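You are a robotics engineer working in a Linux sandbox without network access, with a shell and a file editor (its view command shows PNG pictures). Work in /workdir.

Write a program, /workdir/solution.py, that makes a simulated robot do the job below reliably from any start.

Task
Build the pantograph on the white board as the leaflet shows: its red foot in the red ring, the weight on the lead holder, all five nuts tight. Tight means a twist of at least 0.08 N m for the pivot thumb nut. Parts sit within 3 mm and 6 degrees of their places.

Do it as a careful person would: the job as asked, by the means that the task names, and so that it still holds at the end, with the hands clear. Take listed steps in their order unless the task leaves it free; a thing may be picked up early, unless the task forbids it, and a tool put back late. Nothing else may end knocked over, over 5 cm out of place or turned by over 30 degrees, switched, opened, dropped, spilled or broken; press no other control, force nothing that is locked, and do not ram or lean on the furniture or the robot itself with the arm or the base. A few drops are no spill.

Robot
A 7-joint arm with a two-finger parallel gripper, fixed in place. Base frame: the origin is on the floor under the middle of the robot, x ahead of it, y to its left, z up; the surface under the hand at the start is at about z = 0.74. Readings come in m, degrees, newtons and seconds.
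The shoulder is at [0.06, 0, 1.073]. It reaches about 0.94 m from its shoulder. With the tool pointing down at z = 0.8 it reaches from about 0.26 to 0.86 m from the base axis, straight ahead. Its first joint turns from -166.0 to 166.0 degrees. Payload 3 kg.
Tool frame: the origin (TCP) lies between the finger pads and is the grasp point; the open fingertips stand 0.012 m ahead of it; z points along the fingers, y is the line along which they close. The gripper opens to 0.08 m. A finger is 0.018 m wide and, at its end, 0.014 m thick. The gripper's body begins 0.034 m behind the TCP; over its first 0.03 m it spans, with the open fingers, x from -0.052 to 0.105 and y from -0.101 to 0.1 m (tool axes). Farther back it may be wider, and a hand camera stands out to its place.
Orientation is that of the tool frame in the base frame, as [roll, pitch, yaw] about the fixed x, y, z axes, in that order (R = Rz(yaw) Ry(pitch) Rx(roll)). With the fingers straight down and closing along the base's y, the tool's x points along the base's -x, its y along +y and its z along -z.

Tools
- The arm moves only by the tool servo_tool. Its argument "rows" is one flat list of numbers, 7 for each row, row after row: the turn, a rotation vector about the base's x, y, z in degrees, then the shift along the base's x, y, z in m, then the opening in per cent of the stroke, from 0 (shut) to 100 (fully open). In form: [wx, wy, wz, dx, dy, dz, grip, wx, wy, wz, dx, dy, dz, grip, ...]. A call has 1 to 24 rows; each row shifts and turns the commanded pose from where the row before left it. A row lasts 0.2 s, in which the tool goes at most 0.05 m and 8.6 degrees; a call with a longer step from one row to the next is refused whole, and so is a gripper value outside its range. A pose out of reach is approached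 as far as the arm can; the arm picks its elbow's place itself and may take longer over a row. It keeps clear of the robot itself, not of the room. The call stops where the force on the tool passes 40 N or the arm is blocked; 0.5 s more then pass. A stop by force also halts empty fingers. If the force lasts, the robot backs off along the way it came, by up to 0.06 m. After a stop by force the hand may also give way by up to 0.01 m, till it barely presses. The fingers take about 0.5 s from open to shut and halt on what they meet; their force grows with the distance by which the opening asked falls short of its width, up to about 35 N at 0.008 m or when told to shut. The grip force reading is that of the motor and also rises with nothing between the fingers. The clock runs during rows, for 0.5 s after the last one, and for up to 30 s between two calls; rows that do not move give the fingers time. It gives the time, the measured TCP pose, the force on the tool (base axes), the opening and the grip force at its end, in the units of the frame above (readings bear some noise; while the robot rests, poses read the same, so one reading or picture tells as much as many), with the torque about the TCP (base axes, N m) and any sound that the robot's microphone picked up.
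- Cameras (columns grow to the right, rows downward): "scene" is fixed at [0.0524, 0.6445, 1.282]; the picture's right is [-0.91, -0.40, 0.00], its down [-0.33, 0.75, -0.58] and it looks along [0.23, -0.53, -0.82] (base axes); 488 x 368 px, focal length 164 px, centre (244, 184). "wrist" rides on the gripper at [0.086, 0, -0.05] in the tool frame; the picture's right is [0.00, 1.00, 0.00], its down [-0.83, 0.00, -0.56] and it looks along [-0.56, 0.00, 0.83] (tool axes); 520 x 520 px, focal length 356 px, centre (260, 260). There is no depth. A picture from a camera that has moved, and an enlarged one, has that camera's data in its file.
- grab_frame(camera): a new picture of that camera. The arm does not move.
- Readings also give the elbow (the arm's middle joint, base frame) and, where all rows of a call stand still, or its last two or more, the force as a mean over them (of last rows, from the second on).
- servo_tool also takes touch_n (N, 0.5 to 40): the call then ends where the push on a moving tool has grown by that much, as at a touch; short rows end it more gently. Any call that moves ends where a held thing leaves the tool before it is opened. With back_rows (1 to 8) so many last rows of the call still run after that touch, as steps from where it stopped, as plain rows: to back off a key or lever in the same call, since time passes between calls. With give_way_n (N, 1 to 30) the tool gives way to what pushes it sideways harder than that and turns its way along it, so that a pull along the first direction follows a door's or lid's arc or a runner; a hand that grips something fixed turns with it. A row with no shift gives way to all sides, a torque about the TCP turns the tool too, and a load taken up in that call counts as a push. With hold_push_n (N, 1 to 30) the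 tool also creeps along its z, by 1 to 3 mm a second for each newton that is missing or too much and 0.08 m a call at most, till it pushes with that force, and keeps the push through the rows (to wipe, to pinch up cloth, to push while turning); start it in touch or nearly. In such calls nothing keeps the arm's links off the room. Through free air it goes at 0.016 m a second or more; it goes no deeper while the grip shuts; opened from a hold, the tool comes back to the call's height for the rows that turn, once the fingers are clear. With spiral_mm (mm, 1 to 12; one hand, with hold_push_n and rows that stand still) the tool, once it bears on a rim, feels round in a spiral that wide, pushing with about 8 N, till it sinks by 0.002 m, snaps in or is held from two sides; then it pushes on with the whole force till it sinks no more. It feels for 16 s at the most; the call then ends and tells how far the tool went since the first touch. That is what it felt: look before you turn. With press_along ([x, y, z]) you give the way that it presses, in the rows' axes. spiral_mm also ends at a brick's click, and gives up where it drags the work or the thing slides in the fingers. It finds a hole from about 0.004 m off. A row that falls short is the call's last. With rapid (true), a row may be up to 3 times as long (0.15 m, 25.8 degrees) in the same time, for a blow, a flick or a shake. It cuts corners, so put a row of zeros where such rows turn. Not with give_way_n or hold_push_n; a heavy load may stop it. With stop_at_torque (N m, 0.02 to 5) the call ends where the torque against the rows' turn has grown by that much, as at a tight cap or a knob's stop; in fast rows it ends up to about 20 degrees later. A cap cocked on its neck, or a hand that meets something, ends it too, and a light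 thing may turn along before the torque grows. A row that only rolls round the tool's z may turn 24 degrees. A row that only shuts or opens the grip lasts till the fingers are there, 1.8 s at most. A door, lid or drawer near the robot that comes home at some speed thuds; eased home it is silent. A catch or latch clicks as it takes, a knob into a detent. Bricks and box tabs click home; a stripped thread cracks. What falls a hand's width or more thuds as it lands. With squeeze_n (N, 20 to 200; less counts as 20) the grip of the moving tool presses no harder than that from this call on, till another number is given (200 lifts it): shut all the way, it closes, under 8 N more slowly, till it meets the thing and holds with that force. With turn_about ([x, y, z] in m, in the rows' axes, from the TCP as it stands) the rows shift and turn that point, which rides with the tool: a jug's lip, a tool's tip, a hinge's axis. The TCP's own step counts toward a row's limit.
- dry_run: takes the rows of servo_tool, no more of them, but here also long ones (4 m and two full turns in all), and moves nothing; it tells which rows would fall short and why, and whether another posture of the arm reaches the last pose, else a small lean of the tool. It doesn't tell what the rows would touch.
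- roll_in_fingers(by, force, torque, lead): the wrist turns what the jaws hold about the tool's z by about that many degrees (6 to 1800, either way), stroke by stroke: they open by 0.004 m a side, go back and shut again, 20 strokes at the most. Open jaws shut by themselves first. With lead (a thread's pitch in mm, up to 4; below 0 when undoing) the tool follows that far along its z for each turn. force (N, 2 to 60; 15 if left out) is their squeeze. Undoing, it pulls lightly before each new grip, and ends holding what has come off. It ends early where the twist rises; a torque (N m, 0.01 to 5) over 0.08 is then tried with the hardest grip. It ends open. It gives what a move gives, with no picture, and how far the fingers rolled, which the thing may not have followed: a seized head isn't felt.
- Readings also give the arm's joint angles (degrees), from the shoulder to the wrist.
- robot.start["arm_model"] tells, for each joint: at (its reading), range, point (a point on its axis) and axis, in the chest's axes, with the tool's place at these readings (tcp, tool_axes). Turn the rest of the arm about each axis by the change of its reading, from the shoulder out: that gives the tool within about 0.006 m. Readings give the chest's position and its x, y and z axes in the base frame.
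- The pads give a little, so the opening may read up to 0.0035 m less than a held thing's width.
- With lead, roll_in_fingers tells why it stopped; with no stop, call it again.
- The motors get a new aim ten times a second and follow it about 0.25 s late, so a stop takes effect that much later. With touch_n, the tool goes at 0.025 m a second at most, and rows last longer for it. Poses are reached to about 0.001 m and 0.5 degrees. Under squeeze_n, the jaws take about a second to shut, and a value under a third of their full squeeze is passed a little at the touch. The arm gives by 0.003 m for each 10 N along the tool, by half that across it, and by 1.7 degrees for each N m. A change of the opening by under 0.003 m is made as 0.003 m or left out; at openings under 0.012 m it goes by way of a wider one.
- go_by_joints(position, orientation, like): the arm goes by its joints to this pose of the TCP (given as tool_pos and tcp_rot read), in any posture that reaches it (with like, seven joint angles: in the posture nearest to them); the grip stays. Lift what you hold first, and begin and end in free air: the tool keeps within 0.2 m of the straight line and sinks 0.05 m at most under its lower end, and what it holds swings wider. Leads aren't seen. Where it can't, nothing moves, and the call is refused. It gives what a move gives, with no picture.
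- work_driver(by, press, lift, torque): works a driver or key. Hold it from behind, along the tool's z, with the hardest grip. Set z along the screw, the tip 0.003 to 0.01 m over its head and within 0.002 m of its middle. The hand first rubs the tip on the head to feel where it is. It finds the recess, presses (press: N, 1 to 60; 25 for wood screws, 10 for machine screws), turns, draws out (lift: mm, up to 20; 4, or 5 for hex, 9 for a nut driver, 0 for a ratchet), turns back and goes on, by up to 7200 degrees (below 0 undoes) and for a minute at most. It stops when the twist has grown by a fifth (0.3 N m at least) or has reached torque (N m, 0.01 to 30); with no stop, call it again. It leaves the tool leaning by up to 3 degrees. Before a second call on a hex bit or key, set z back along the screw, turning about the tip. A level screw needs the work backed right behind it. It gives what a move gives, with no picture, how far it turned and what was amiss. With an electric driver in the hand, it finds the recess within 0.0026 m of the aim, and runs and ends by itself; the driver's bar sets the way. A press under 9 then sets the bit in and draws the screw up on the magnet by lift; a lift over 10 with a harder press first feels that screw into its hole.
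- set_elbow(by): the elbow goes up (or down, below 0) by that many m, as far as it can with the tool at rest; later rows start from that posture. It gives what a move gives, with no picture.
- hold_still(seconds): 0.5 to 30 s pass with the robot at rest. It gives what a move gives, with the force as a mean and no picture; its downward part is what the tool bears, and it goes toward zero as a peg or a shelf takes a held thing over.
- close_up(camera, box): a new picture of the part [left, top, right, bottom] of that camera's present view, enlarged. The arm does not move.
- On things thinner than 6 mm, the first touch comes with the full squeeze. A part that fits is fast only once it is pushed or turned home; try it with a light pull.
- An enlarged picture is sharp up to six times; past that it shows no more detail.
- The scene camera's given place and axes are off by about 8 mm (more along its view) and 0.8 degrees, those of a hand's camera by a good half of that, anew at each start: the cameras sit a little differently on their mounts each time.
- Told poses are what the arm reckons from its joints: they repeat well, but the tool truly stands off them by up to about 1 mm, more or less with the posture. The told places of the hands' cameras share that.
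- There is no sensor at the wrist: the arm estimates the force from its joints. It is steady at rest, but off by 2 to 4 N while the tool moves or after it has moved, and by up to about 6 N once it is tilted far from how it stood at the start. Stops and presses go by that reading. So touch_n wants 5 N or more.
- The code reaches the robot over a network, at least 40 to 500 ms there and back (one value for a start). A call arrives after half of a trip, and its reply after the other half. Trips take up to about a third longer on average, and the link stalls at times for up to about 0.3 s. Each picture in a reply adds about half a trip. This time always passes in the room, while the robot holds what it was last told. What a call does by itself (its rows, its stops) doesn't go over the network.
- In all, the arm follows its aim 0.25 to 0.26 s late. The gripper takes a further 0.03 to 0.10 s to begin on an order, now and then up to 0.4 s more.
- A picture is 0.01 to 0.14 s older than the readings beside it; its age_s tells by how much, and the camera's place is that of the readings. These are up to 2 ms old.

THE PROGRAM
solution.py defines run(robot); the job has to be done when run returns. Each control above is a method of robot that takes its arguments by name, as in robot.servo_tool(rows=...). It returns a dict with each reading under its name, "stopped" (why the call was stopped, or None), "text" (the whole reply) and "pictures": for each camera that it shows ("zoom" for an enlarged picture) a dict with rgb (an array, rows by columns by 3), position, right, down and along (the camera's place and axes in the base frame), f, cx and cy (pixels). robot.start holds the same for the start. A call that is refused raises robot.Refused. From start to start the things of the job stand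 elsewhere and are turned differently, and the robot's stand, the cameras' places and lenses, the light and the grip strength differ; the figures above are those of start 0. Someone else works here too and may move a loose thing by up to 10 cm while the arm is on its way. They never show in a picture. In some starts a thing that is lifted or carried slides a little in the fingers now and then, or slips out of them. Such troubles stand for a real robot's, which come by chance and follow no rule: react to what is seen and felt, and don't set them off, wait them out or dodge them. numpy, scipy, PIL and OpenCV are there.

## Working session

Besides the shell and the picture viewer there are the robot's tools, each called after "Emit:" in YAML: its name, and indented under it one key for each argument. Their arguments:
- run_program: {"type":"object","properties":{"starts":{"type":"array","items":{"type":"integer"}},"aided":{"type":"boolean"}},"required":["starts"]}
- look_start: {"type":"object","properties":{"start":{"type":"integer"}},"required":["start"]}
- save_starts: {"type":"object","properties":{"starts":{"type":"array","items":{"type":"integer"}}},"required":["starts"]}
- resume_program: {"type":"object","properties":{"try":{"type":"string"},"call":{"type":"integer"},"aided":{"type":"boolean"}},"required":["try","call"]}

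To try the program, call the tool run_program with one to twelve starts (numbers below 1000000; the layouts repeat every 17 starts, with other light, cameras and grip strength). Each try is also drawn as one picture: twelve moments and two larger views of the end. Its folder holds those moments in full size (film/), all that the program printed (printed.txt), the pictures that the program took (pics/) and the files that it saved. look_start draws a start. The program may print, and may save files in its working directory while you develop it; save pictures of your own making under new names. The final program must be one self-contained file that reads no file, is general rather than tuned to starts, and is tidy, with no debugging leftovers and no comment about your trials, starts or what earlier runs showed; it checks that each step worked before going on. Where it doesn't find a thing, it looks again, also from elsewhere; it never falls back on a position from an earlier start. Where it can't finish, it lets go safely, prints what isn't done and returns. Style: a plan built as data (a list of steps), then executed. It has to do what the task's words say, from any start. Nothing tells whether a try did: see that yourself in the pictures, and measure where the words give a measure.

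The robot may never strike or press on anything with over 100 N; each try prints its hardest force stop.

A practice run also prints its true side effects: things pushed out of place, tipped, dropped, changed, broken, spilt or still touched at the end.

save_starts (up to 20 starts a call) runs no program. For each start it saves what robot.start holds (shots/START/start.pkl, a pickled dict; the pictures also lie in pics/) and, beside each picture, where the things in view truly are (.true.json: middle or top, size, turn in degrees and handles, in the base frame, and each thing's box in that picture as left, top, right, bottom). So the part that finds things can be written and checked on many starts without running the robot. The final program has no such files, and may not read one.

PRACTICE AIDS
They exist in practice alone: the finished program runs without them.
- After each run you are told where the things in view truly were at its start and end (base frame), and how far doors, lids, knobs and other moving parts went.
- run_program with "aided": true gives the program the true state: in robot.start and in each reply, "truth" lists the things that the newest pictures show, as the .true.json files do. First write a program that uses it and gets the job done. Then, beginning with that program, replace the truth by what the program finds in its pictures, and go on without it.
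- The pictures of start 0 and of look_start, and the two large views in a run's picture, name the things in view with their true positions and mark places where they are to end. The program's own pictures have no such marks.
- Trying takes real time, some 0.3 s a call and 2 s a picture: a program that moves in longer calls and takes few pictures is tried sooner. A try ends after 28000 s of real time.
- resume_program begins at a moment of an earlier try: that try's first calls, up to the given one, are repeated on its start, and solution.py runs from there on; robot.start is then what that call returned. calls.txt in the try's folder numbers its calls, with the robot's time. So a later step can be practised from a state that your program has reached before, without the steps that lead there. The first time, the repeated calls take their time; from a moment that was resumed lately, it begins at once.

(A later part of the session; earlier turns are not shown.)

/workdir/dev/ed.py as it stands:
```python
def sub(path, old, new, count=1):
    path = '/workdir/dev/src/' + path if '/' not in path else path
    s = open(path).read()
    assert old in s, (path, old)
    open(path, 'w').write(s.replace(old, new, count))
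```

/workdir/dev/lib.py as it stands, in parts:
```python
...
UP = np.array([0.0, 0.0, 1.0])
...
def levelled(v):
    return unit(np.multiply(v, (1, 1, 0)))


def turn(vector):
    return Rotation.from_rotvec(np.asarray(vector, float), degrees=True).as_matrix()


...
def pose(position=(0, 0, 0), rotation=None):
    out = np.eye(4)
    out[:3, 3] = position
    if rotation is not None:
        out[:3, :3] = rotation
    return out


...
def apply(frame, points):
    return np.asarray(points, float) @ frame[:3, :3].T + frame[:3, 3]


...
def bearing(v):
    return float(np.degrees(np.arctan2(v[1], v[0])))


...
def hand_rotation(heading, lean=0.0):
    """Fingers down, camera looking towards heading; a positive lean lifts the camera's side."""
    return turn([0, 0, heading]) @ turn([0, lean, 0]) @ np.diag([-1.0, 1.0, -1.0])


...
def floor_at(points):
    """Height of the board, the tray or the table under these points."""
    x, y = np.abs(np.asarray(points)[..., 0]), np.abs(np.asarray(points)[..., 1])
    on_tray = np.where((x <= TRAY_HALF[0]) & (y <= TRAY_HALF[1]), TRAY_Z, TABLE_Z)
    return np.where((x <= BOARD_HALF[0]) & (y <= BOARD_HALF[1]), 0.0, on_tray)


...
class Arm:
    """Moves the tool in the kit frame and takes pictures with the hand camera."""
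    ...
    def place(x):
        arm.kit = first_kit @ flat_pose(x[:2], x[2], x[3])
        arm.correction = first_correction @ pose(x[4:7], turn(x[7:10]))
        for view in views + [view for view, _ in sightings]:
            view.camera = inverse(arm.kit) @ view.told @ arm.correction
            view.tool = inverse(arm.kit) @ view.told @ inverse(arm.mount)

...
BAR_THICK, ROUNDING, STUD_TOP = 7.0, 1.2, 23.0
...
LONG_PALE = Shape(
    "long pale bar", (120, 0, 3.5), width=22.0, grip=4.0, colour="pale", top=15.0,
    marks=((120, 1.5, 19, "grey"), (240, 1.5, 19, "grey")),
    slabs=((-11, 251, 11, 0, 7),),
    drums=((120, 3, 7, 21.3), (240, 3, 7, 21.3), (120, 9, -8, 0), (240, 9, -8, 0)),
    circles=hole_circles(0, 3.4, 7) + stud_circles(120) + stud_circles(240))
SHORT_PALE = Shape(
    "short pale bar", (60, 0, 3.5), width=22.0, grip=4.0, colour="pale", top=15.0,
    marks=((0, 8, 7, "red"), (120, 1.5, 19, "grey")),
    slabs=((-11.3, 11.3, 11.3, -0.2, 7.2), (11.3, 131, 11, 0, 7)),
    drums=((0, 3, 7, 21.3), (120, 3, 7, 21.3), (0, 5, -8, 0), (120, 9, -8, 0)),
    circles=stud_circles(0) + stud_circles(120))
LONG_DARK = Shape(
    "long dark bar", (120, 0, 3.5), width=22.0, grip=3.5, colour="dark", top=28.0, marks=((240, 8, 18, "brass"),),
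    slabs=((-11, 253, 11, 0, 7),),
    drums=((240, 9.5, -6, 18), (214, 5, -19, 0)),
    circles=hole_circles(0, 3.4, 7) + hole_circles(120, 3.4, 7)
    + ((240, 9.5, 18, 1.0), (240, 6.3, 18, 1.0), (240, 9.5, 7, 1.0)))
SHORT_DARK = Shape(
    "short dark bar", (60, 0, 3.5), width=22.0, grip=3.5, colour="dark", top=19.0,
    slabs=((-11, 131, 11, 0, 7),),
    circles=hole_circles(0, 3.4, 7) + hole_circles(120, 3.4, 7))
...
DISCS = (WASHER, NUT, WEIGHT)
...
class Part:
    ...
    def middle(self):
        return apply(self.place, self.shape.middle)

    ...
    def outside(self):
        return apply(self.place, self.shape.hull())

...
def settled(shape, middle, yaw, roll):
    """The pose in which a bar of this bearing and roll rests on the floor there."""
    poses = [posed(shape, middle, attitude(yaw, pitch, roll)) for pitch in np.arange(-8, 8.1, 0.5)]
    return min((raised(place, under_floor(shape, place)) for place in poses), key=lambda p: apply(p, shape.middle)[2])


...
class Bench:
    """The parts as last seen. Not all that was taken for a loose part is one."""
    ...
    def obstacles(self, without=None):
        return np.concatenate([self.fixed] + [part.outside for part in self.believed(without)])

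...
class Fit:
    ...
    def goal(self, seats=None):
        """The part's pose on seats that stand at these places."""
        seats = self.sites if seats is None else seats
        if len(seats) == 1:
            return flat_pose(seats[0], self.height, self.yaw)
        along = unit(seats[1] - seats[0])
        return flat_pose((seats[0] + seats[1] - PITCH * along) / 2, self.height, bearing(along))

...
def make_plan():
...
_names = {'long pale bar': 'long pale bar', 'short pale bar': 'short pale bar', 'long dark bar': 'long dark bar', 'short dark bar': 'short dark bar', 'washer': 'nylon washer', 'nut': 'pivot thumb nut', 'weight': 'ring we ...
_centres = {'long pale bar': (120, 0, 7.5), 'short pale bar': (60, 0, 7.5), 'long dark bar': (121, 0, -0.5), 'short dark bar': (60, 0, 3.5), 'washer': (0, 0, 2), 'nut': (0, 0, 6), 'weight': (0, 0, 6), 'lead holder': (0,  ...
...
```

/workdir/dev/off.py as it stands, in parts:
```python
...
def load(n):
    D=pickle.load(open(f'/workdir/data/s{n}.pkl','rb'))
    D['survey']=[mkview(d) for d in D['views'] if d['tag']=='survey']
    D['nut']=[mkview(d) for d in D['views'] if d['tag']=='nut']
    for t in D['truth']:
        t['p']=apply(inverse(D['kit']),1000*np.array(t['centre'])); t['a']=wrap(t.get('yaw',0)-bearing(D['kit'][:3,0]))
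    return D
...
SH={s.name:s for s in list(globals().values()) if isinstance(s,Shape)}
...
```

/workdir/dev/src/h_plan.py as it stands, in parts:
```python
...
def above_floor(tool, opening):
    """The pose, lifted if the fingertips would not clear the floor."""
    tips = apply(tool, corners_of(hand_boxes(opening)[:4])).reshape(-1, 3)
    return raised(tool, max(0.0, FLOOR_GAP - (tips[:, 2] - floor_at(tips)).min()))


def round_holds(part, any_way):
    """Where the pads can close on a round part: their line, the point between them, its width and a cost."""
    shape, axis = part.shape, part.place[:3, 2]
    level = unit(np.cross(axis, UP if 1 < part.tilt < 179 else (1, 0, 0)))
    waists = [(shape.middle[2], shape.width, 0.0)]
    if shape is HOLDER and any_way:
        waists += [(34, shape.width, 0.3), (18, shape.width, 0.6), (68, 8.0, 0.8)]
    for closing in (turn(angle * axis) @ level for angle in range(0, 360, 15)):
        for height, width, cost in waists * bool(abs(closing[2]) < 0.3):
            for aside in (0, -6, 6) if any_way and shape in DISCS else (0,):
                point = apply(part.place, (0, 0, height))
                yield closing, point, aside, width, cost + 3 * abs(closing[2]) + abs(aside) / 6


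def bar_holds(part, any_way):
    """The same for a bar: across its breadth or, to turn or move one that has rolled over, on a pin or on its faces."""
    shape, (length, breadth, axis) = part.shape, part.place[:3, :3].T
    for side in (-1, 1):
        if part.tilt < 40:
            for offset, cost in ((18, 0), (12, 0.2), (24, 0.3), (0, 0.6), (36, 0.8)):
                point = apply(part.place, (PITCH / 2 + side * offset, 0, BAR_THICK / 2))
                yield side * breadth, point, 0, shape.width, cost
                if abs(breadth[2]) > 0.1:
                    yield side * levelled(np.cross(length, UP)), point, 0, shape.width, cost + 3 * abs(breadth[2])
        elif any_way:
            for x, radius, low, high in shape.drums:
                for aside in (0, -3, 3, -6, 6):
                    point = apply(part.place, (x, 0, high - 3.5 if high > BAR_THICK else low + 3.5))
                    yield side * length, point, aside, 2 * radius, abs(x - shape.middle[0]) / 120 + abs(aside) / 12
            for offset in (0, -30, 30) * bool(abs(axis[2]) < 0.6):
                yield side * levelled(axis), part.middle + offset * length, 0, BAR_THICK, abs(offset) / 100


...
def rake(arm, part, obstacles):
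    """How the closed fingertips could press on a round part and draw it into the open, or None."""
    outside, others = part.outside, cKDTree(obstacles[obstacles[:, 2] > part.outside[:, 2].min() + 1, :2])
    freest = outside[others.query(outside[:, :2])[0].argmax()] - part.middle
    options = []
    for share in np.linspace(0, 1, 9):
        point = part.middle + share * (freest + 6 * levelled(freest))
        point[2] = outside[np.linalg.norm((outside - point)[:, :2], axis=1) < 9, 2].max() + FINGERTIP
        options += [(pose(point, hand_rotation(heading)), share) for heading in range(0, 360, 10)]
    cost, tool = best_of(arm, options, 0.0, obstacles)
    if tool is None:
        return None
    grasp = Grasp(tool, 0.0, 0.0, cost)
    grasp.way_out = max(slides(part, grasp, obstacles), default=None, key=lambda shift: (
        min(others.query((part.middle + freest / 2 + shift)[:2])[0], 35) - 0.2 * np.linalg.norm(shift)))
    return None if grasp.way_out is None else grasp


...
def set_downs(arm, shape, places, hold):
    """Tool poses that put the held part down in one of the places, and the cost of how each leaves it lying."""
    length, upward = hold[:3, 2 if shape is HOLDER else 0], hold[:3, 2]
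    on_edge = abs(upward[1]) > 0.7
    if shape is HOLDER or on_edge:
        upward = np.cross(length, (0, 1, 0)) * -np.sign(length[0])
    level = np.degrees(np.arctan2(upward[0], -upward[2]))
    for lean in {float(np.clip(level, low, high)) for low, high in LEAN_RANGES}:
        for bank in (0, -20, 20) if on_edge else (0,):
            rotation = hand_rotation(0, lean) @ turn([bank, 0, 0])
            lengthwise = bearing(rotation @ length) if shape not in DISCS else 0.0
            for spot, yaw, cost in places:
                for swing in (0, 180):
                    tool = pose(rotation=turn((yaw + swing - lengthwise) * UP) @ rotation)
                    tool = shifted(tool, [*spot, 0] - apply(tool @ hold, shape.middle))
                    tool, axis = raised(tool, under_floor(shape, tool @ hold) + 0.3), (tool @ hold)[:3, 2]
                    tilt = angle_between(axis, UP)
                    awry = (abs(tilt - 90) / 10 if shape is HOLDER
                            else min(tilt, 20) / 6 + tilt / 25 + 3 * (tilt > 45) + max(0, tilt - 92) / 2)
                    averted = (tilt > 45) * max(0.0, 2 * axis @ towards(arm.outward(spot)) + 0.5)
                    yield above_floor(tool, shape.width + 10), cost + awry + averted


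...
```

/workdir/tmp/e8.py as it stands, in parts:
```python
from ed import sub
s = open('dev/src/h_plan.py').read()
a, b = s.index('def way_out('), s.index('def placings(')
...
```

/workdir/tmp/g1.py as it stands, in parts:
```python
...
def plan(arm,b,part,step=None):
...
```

```bash
cd /workdir && cat > tmp/e9.py <<'EOF'
from ed import sub
sub('h_plan.py', '''            for aside in (0, -6, 6) if any_way and shape in DISCS else (0,):
                point = apply(part.place, (0, 0, height))
                yield closing, point, aside, width, cost + 3 * abs(closing[2]) + abs(aside) / 6
''', '''            yield closing, apply(part.place, (0, 0, height)), 0, width, cost + 3 * abs(closing[2])
''')
sub('h_plan.py', '"""Where the pads can close on a round part: their line, the point between them, its width and a cost."""',
 '"""Where the pads can close on a round part: their line, the point between them, their offset, width and cost."""')
sub('h_plan.py', '''    for share in np.linspace(0, 1, 9):
        point = part.middle + share * (freest + 6 * levelled(freest))
''', '''    for distance in np.arange(0, np.linalg.norm(freest[:2]) + 6, 2):
        point = part.middle + distance * levelled(freest)
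''')
sub('h_plan.py', "hand_rotation(heading)), share) for heading", "hand_rotation(heading)), distance / 5) for heading")
EOF
PYTHONPATH=dev python3 tmp/e9.py && python3 dev/build.py --lib; python3 tmp/g1.py 60/156 60/172 58/154
cat > tmp/g2.py <<'EOF'
import sys; sys.path.insert(0,'tmp')
from g1 import *
# random rolled-over bars in recorded scenes
rng=np.random.default_rng(int(sys.argv[1]))
for st,shape,tagstep in (('55',LONG_PALE,0),('56',SHORT_PALE,1),('57',LONG_DARK,6),('56',SHORT_DARK,7),('58',SHORT_PALE,1),('55',LONG_DARK,6)):
    D=load(34+int(st)%17)
    class Rb: start=pickle.load(open(f'shots/{st}/start.pkl','rb'))
    arm=Arm(Rb); arm.kit=D['kit']; b=Bench(); inv={v:k for k,v in lib._names.items()}
    plan_=make_plan(); done=plan_[:tagstep]
    b.parts=[Part(s.shape,s.goal(),1,True) for s in done]
    for t in D['truth']:
        if t['name'] in inv:
            s=SH[inv[t['name']]]
            if s is shape or any(d.shape is s for d in done): continue
            rot=turn(t['a']*UP); b.parts.append(Part(s,pose(t['p']-rot@np.array(lib._centres[s.name],float),rot)))
    obst=cKDTree(b.obstacles()[b.obstacles()[:,2]>floor_at(b.obstacles())+1])
    for k in range(3):
        while True:
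            roll=rng.choice([90,-90]+([117,-117] if 'pale' in shape.name else [72,180] if shape is LONG_DARK else []))
            part=Part(shape,settled(shape,np.r_[rng.uniform(-330,100) if 'pale' in shape.name else rng.uniform(50,330),rng.uniform(-100,90),0],rng.uniform(0,360),roll))
            if obst.query(part.outside)[0].min()>4 and part.outside[:,1].max()<165: break
        print(shape.name,part.middle,'yaw',round(bearing(part.place[:3,0])),'roll',roll); plan(arm,b,part,plan_[tagstep]); sys.stdout.flush()
EOF
(timeout 500 python3 tmp/g2.py 1 > tmp/o1.txt 2>&1 & timeout 500 python3 tmp/g2.py 2 > tmp/o2.txt 2>&1; wait); cat tmp/o1.txt tmp/o2.txt | sed 's/ way \[0. 0. 0.\]//; s/open [0-9]*//' | cut -c1-130
```

```text
60/156 lead holder [-51.4 -26.1   5.7] 91 14
   rake (array([-50.1, -52. ,  21.5]), -140, array([-23. , -19.3,   0. ]), np.float64(2.6)) 1.9s
   take lean 0 w 8 open 18 way [  2.2 -11.8   0. ] -> [-295.    -5.    -3.7] yaw -30 put lean 1 tilt 90 low 0.3  0.9s
   direct: lean 42 way [0. 0. 0.] 1.2s
60/172 lead holder [-54.7  -6.3   6. ] 90 14
   rake (array([-48.9, -49.9,  24.1]), -140, array([-25.3, -21.2,   0. ]), np.float64(2.0)) 2.4s
   take lean -12 w 12 open 19 way [  3.1 -17.7   0. ] -> [-295.    -5.    -3.7] yaw 150 put lean -12 tilt 90 low 0.3  0.9s
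   direct: lean 42 way [0. 0. 0.] 1.2s
58/154 nut [32.2 46.4  7. ] 0 13
   rake (array([26. , 41.2, 24. ]), -140, array([-18.4, -15.4,   0. ]), np.float64(3.5)) 1.5s
   direct: lean 0 way [0. 0. 0.] 0.1s
long pale bar [ 78.7 -72.6  11. ] yaw -18 roll -90
   take lean 50 w 6  -> [ 0.  15.  12.1] yaw -0 put lean -38 tilt 2 low 0.3  3.2s
   direct: lean 0 0.2s
long pale bar [-93.7 -94.8  11. ] yaw -89 roll -90
   take lean -27 w 6  -> [ 0. 15. 13.] yaw 0 put lean 54 tilt 9 low 0.3  2.1s
   direct: lean 0 0.2s
long pale bar [-98.6 -37.4  11. ] yaw -76 roll -90
   take lean 50 w 6  -> [ 0.  15.  12.1] yaw -0 put lean -38 tilt 2 low 0.3  2.5s
   direct: lean 0 0.2s
short pale bar [87.1 -1.9 11.7] yaw 42 roll 117
   take lean -27 w 10  -> [90.   0.  26.4] yaw 120 put lean 46 tilt 44 low 12.0  2.7s
   take lean 50 w 6  -> [ 75.  -30.   12.1] yaw 150 put lean -38 tilt 2 low 0.3  7.9s
   direct: lean 0 0.2s
short pale bar [-303.2   21.9    1.7] yaw -53 roll -117
   take lean -27 w 18  -> [90.   0.  26.4] yaw -60 put lean 46 tilt 44 low 12.0  1.7s
   take lean 50 w 6  -> [ 75.  -30.   12.1] yaw -30 put lean -38 tilt 2 low 0.3  7.9s
   direct: lean 0 0.3s
short pale bar [-218.2   59.6    8.4] yaw -177 roll 90
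   take lean 0 w 6  -> [90.   0.  14.8] yaw 120 put lean 54 tilt 36 low 0.3  5.1s
   take lean 50 w 6  -> [ 75.  -30.   12.1] yaw 150 put lean -38 tilt 2 low 0.3  8.0s
   direct: lean 0 0.2s
long dark bar [185.   70.    4.9] yaw 152 roll 180
   take lean 0 w 10  -> [-330.    45.     6.4] yaw -60 put lean 54 tilt 126 low 0.3  0.5s
   take lean 22 w 10  -> [-300.   -60.    22.2] yaw -120 put lean -28 tilt 40 low 11.8  2.4s
   take lean -27 w 19  -> [-330.   -75.    13.3] yaw 90 put lean 54 tilt 9 low 0.3  2.7s
long dark bar [155.  -39.8   4.5] yaw -111 roll 180
   take lean 0 w 10  -> [-330.    45.     6.4] yaw -60 put lean 54 tilt 126 low 0.3  0.5s
   take lean 22 w 10  -> [-300.   -60.    22.2] yaw -120 put lean -28 tilt 40 low 11.8  2.3s
   take lean -27 w 19  -> [-330.   -75.    13.3] yaw 90 put lean 54 tilt 9 low 0.3  2.8s
long dark bar [161.  -98.9  11.8] yaw 94 roll 72
   take lean 50 w 19  -> [-300.   -60.    12.8] yaw -120 put lean -22 tilt 0 low 0.3  2.0s
   direct: lean 5 0.3s
short dark bar [253.1  24.2   6.5] yaw 155 roll -90
   take lean 0 w 7  -> [-285.     0.    10.2] yaw -120 put lean 5 tilt 70 low 8.3  2.4s
   direct: lean 0 0.3s
short dark bar [263.7  32.6   1. ] yaw 46 roll -90
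   take lean -0 w 7  -> [-285.     0.     9.5] yaw -120 put lean 0 tilt 70 low 8.0  1.1s
   direct: lean 0 0.3s
short dark bar [152.2 -14.8  11. ] yaw 132 roll 90
   rake None 0.2s
short pale bar [10.2 44.3 11.7] yaw -145 roll -117
   take lean -27 w 10  -> [90.   0.  26.4] yaw 120 put lean 46 tilt 44 low 12.0  1.9s
   take lean 50 w 6  -> [90.   0.  12.1] yaw 90 put lean -38 tilt 2 low 0.3  7.6s
   direct: lean -0 0.2s
short pale bar [64.6 31.  11.7] yaw -180 roll -117
   take lean -27 w 10  -> [90.   0.  26.4] yaw 120 put lean 46 tilt 44 low 12.0  2.3s
   take lean 50 w 6  -> [90.   0.  12.1] yaw 90 put lean -38 tilt 2 low 0.3  7.6s
   direct: lean -0 0.2s
short pale bar [-230.3   59.8    7.1] yaw 140 roll 90
   take lean -27 w 6  -> [75.  0. 13.] yaw 90 put lean 54 tilt 9 low 0.3  5.1s
   direct: lean -0 0.2s
long dark bar [130.7 -81.4  11.5] yaw -93 roll 72
   take lean -0 w 7  -> [-300.   -60.     9.5] yaw 60 put lean 0 tilt 52 low 1.8  1.6s
   take lean 0 w 19  -> [-330.   -75.    11.4] yaw 90 put lean 54 tilt 36 low 0.3  2.7s
   take lean 50 w 19  -> [-300.  -60.   13.] yaw -120 put lean -38 tilt 2 low 0.3  2.2s
long dark bar [ 64.6 -59.8   8.7] yaw 50 roll 180
   take lean -0 w 10  -> [-330.    45.     6.4] yaw -60 put lean 54 tilt 126 low 0.3  0.5s
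   take lean 22 w 10  -> [-300.   -60.    22.2] yaw -120 put lean -28 tilt 40 low 11.8  2.5s
   take lean -27 w 19  -> [-330.   -75.    13.3] yaw 90 put lean 54 tilt 9 low 0.3  2.8s
long dark bar [126.1   9.5  11. ] yaw -70 roll 90
   take lean 12 w 19  -> [-300.   -60.    10.7] yaw -120 put lean -38 tilt 40 low 0.3  3.6s
   take lean -27 w 19  -> [-330.   -75.    13.3] yaw 90 put lean 54 tilt 9 low 0.3  2.9s
   direct: lean -5 0.2s
long pale bar [-201.6   54.7   10.5] yaw 33 roll -117
   take lean -27 w 18  -> [30.   0.  26.4] yaw 150 put lean 46 tilt 44 low 12.0  0.9s
   take lean 50 w 6  -> [ 0.  15.  12.1] yaw -0 put lean -38 tilt 2 low 0.3  3.7s
   direct: lean 0 0.2s
long pale bar [-72.   38.4  11. ] yaw 68 roll -90
   take lean 50 w 6  -> [ 0.  45.  12.1] yaw -0 put lean -38 tilt 2 low 0.3  2.3s
   direct: lean 0 0.2s
long pale bar [ 67.4 -10.5  11.4] yaw -110 roll 117
   take lean -27 w 18  -> [ 0.  15.  26.4] yaw -0 put lean 46 tilt 44 low 12.0  1.2s
   take lean -27 w 6  -> [ 0. 15. 13.] yaw 180 put lean 54 tilt 9 low 0.3  3.7s
   direct: lean 0 0.2s
short pale bar [-141.6   69.5   11.3] yaw -139 roll -90
   take lean -27 w 6  -> [90.  0. 13.] yaw -60 put lean 54 tilt 9 low 0.3  7.0s
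   direct: lean 0 0.2s
short pale bar [ 29.1 -26.8  11.3] yaw -9 roll 90
   take lean 50 w 6  -> [75.   0.  12.1] yaw -90 put lean -38 tilt 2 low 0.3  8.1s
   direct: lean -0 0.3s
short pale bar [73.1 42.6 11.7] yaw -153 roll 117
   take lean 22 w 10  -> [90.   0.  19.4] yaw -60 put lean -22 tilt 73 low 7.5  2.1s
   take lean 50 w 6  -> [90.   0.  12.1] yaw -90 put lean -38 tilt 2 low 0.3  7.7s
   direct: lean -0 0.3s
long dark bar [ 74.1 -51.6   9.7] yaw -137 roll 180
   take lean -0 w 10  -> [-330.    45.     6.4] yaw -60 put lean 54 tilt 126 low 0.3  0.5s
   take lean 22 w 10  -> [-300.   -60.    22.2] yaw -120 put lean -28 tilt 40 low 11.8  2.5s
   take lean -27 w 19  -> [-330.   -75.    13.3] yaw 90 put lean 54 tilt 9 low 0.3  2.8s
long dark bar [158.  -15.1  11.5] yaw -70 roll 72
   take lean 50 w 19  -> [-300.   -60.    12.8] yaw -120 put lean -22 tilt 0 low 0.3  2.0s
   direct: lean 5 0.3s
long dark bar [118.5  21.7   9.7] yaw 130 roll 180
   take lean 0 w 10  -> [-330.    45.     6.4] yaw -60 put lean 54 tilt 126 low 0.3  0.5s
   take lean 22 w 10  -> [-300.   -60.    22.2] yaw -120 put lean -28 tilt 40 low 11.8  2.4s
   take lean -27 w 19  -> [-330.   -75.    13.3] yaw 90 put lean 54 tilt 9 low 0.3  2.7s
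short dark bar [225.4  31.6   7.5] yaw -39 roll -90
   take lean 0 w 7  -> [-330.   -45.    10.1] yaw -90 put lean 5 tilt 70 low 8.2  1.6s
   direct: lean 0 0.2s
short dark bar [195.   28.7  10.9] yaw 178 roll 90
   take lean 0 w 7  -> [-285.     0.    10.4] yaw 60 put lean 9 tilt 70 low 8.2  1.3s
   direct: lean 0 0.3s
short dark bar [104.8 -87.5  11. ] yaw -61 roll -90
   take lean 0 w 7  -> [-330.   -75.     9.5] yaw -90 put lean 0 tilt 70 low 8.0  0.5s
   direct: lean -0 0.3s
short pale bar [ 84.  -97.3  11.3] yaw -76 roll 90
   take lean 50 w 6  -> [90.   0.  12.1] yaw -90 put lean -38 tilt 2 low 0.3  7.8s
   direct: lean -0 0.2s
short pale bar [ 60.5 -48.6  11.7] yaw -103 roll 117
   take lean -27 w 18  -> [90.   0.  26.4] yaw -60 put lean 46 tilt 44 low 12.0  2.6s
   take lean 50 w 6  -> [90.   0.  12.1] yaw -90 put lean -38 tilt 2 low 0.3  7.7s
   direct: lean -0 0.2s
short pale bar [-29.2 -46.1  11.7] yaw 175 roll 117
   take lean -27 w 10  -> [90.   0.  26.4] yaw 120 put lean 46 tilt 44 low 12.0  1.6s
   take lean 50 w 6  -> [ 75.  -30.   12.1] yaw 150 put lean -38 tilt 2 low 0.3  7.8s
   direct: lean 0 0.2s
long dark bar [103.3 -10.   11.8] yaw 65 roll 72
   take lean -20 w 19  -> [-330.   -75.    12.8] yaw 90 put lean 52 tilt 0 low 0.3  1.5s
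   direct: lean -5 0.2s
long dark bar [146.7  27.5  11. ] yaw -96 roll 90
   take lean 22 w 19  -> [-300.   -60.    12.2] yaw -120 put lean -38 tilt 30 low 0.3  3.7s
   direct: lean 5 0.3s
long dark bar [114.8 -87.6   7. ] yaw 61 roll 180
   take lean -0 w 10  -> [-330.    45.     6.4] yaw -60 put lean 54 tilt 126 low 0.3  0.5s
   take lean 22 w 10  -> [-300.   -60.    22.2] yaw -120 put lean -28 tilt 40 low 11.8  2.4s
   take lean -27 w 19  -> [-330.   -75.    13.3] yaw 90 put lean 54 tilt 9 low 0.3  2.8s
```

```bash
cd /workdir && cat > tmp/e10.py <<'EOF'
from ed import sub
sub('h_plan.py', '''            for x, radius, low, high in shape.drums:
                for aside in (0, -3, 3, -6, 6):
                    point = apply(part.place, (x, 0, high - 3.5 if high > BAR_THICK else low + 3.5))
                    yield side * length, point, aside, 2 * radius, abs(x - shape.middle[0]) / 120 + abs(aside) / 12
            for offset in (0, -30, 30) * bool(abs(axis[2]) < 0.6):
                yield side * levelled(axis), part.middle + offset * length, 0, BAR_THICK, abs(offset) / 100
''', '''            for x, radius, low, high in (drum for drum in shape.drums if (drum[3] > 0) == (part.tilt < 135)):
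                for aside in (0, -3, 3, -6, 6):
                    point = apply(part.place, (x, 0, high - 3.5 if high > 0 else low))
                    yield side * length, point, aside, 2 * radius, abs(x - shape.middle[0]) / 120 + abs(aside) / 12
            for offset in (0, -30, 30) * bool(abs(axis[2]) < 0.6):
                yield side * levelled(axis), part.middle + offset * length + 4 * UP, 0, BAR_THICK, abs(offset) / 100
''')
sub('h_plan.py', "yield above_floor(tool, shape.width + 10), cost + awry + averted", "yield above_floor(tool, (BAR_THICK if on_edge else shape.width) + 10), cost + awry + averted")
EOF
PYTHONPATH=dev python3 tmp/e10.py && python3 dev/build.py --lib; (timeout 500 python3 tmp/g2.py 1 > tmp/o1.txt 2>&1 & timeout 500 python3 tmp/g2.py 2 > tmp/o2.txt 2>&1; wait); cat tmp/o1.txt tmp/o2.txt | sed 's/ way \[0. 0. 0.\]//; s/open [0-9]*//; s/->.*put/put/; s/ [0-9.]*s$//' | tr -d '\n' | sed 's/\(long\|short\)/\n\1/g; s/  */ /g' | grep -v 'roll -\?90 take lean [-0-9]* w 6 put lean [-0-9]* tilt [0-9] low 0.3 direct' | cut -c1-230
```

```text
short pale bar [87.1 -1.9 11.7] yaw 42 roll 117 take lean -12 w 6 put lean 54 tilt 51 low 0.3 take lean 50 w 6 put lean -38 tilt 2 low 0.3 direct: lean -0
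short pale bar [-303.2 21.9 1.7] yaw -53 roll -117 take lean -12 w 6 put lean 54 tilt 51 low 0.3 take lean 50 w 6 put lean -38 tilt 2 low 0.3 direct: lean -0
short pale bar [-218.2 59.6 8.4] yaw -177 roll 90 take lean 0 w 6 put lean 54 tilt 36 low 0.3 take lean 50 w 6 put lean -38 tilt 2 low 0.3 direct: lean 0
long dark bar [185. 70. 4.9] yaw 152 roll 180 take lean 50 w 10 put lean -38 tilt 92 low 0.3 take lean -27 w 19 put lean 54 tilt 9 low 0.3 direct: lean 3
long dark bar [155. -39.8 4.5] yaw -111 roll 180 take lean 50 w 10 put lean -38 tilt 92 low 0.3 take lean -27 w 19 put lean 54 tilt 9 low 0.3 direct: lean 3
long dark bar [161. -98.9 11.8] yaw 94 roll 72 take lean 50 w 19 put lean -22 tilt 0 low 0.3 direct: lean 5
short dark bar [253.1 24.2 6.5] yaw 155 roll -90 take lean 0 w 7 put lean 5 tilt 90 low 0.3 take lean 0 w 7 put lean 0 tilt 90 low 0.3 take lean 0 w 7 put lean 0 tilt 90 low 0.3 
short dark bar [263.7 32.6 1. ] yaw 46 roll -90 take lean -0 w 7 put lean 0 tilt 90 low 0.3 take lean 0 w 7 put lean 0 tilt 90 low 0.3 take lean 0 w 7 put lean 0 tilt 90 low 0.3 
short dark bar [152.2 -14.8 11. ] yaw 132 roll 90 rake None
short pale bar [10.2 44.3 11.7] yaw -145 roll -117 take lean -12 w 6 put lean 54 tilt 51 low 0.3 take lean 50 w 6 put lean -38 tilt 2 low 0.3 direct: lean -0
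short pale bar [64.6 31. 11.7] yaw -180 roll -117 take lean -12 w 6 put lean 54 tilt 51 low 0.3 take lean 50 w 6 put lean -38 tilt 2 low 0.3 direct: lean -0
long dark bar [130.7 -81.4 11.5] yaw -93 roll 72 take lean -0 w 7 put lean 0 tilt 52 low 0.3 take lean 0 w 19 put lean 54 tilt 36 low 0.3 take lean 50 w 19 put lean -38 tilt 2 low 0.3 
long dark bar [ 64.6 -59.8 8.7] yaw 50 roll 180 take lean 50 w 10 put lean -38 tilt 92 low 0.3 take lean 50 w 19 put lean -38 tilt 2 low 0.3 direct: lean 5
long dark bar [126.1 9.5 11. ] yaw -70 roll 90 take lean 12 w 19 put lean -38 tilt 40 low 0.3 take lean -27 w 19 put lean 54 tilt 9 low 0.3 direct: lean -5
long pale bar [-201.6 54.7 10.5] yaw 33 roll -117 take lean -27 w 7 put lean -13 tilt 97 low 0.3 take lean 50 w 6 put lean -38 tilt 2 low 0.3 direct: lean 0
long pale bar [ 67.4 -10.5 11.4] yaw -110 roll 117 take lean 12 w 6 put lean -28 tilt 77 low 0.3 take lean -27 w 6 put lean 54 tilt 9 low 0.3 direct: lean 0
short pale bar [73.1 42.6 11.7] yaw -153 roll 117 take lean 12 w 6 put lean -28 tilt 77 low 0.3 take lean 50 w 6 put lean -38 tilt 2 low 0.3 direct: lean -0
long dark bar [ 74.1 -51.6 9.7] yaw -137 roll 180 take lean 50 w 10 put lean -38 tilt 92 low 0.3 take lean -27 w 19 put lean 54 tilt 9 low 0.3 direct: lean 3
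long dark bar [158. -15.1 11.5] yaw -70 roll 72 take lean 50 w 19 put lean -22 tilt 0 low 0.3 direct: lean 5
long dark bar [118.5 21.7 9.7] yaw 130 roll 180 take lean 50 w 10 put lean -38 tilt 92 low 0.3 take lean -27 w 19 put lean 54 tilt 9 low 0.3 direct: lean 3
short dark bar [225.4 31.6 7.5] yaw -39 roll -90 take lean 0 w 7 put lean 5 tilt 70 low 2.1 direct: lean 0
short dark bar [195. 28.7 10.9] yaw 178 roll 90 take lean 0 w 7 put lean 9 tilt 70 low 2.2 direct: lean -0
short dark bar [104.8 -87.5 11. ] yaw -61 roll -90 take lean 0 w 7 put lean 0 tilt 90 low 0.3 take lean 0 w 7 put lean 0 tilt 90 low 0.3 take lean 0 w 7 put lean 0 tilt 90 low 0.3 
short pale bar [ 60.5 -48.6 11.7] yaw -103 roll 117 take lean 12 w 6 put lean -28 tilt 77 low 0.3 take lean 50 w 6 put lean -38 tilt 2 low 0.3 direct: lean -0
short pale bar [-29.2 -46.1 11.7] yaw 175 roll 117 take lean 12 w 6 put lean -28 tilt 77 low 0.3 take lean 50 w 6 put lean -38 tilt 2 low 0.3 direct: lean -0
long dark bar [103.3 -10. 11.8] yaw 65 roll 72 take lean -20 w 19 put lean 52 tilt 0 low 0.3 direct: lean -5
long dark bar [146.7 27.5 11. ] yaw -96 roll 90 take lean 22 w 19 put lean -38 tilt 30 low 0.3 direct: lean 5
long dark bar [114.8 -87.6 7. ] yaw 61 roll 180 take lean 50 w 10 put lean -38 tilt 92 low 0.3 take lean -27 w 19 put lean 54 tilt 9 low 0.3 direct: lean -5
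```

```bash
cd /workdir && ls && wc -l dev/src/*.py
```

```text
data
dev
pics
runs
shots
solution.py
start0
tmp
   133 dev/src/a_head.py
   253 dev/src/b_arm.py
   221 dev/src/c_board.py
   181 dev/src/d_shapes.py
   207 dev/src/e_fit.py
   125 dev/src/f_spot.py
   304 dev/src/g_bench.py
   232 dev/src/h_plan.py
   593 dev/src/i_work.py
   117 dev/src/j_run.py
  2366 total
```

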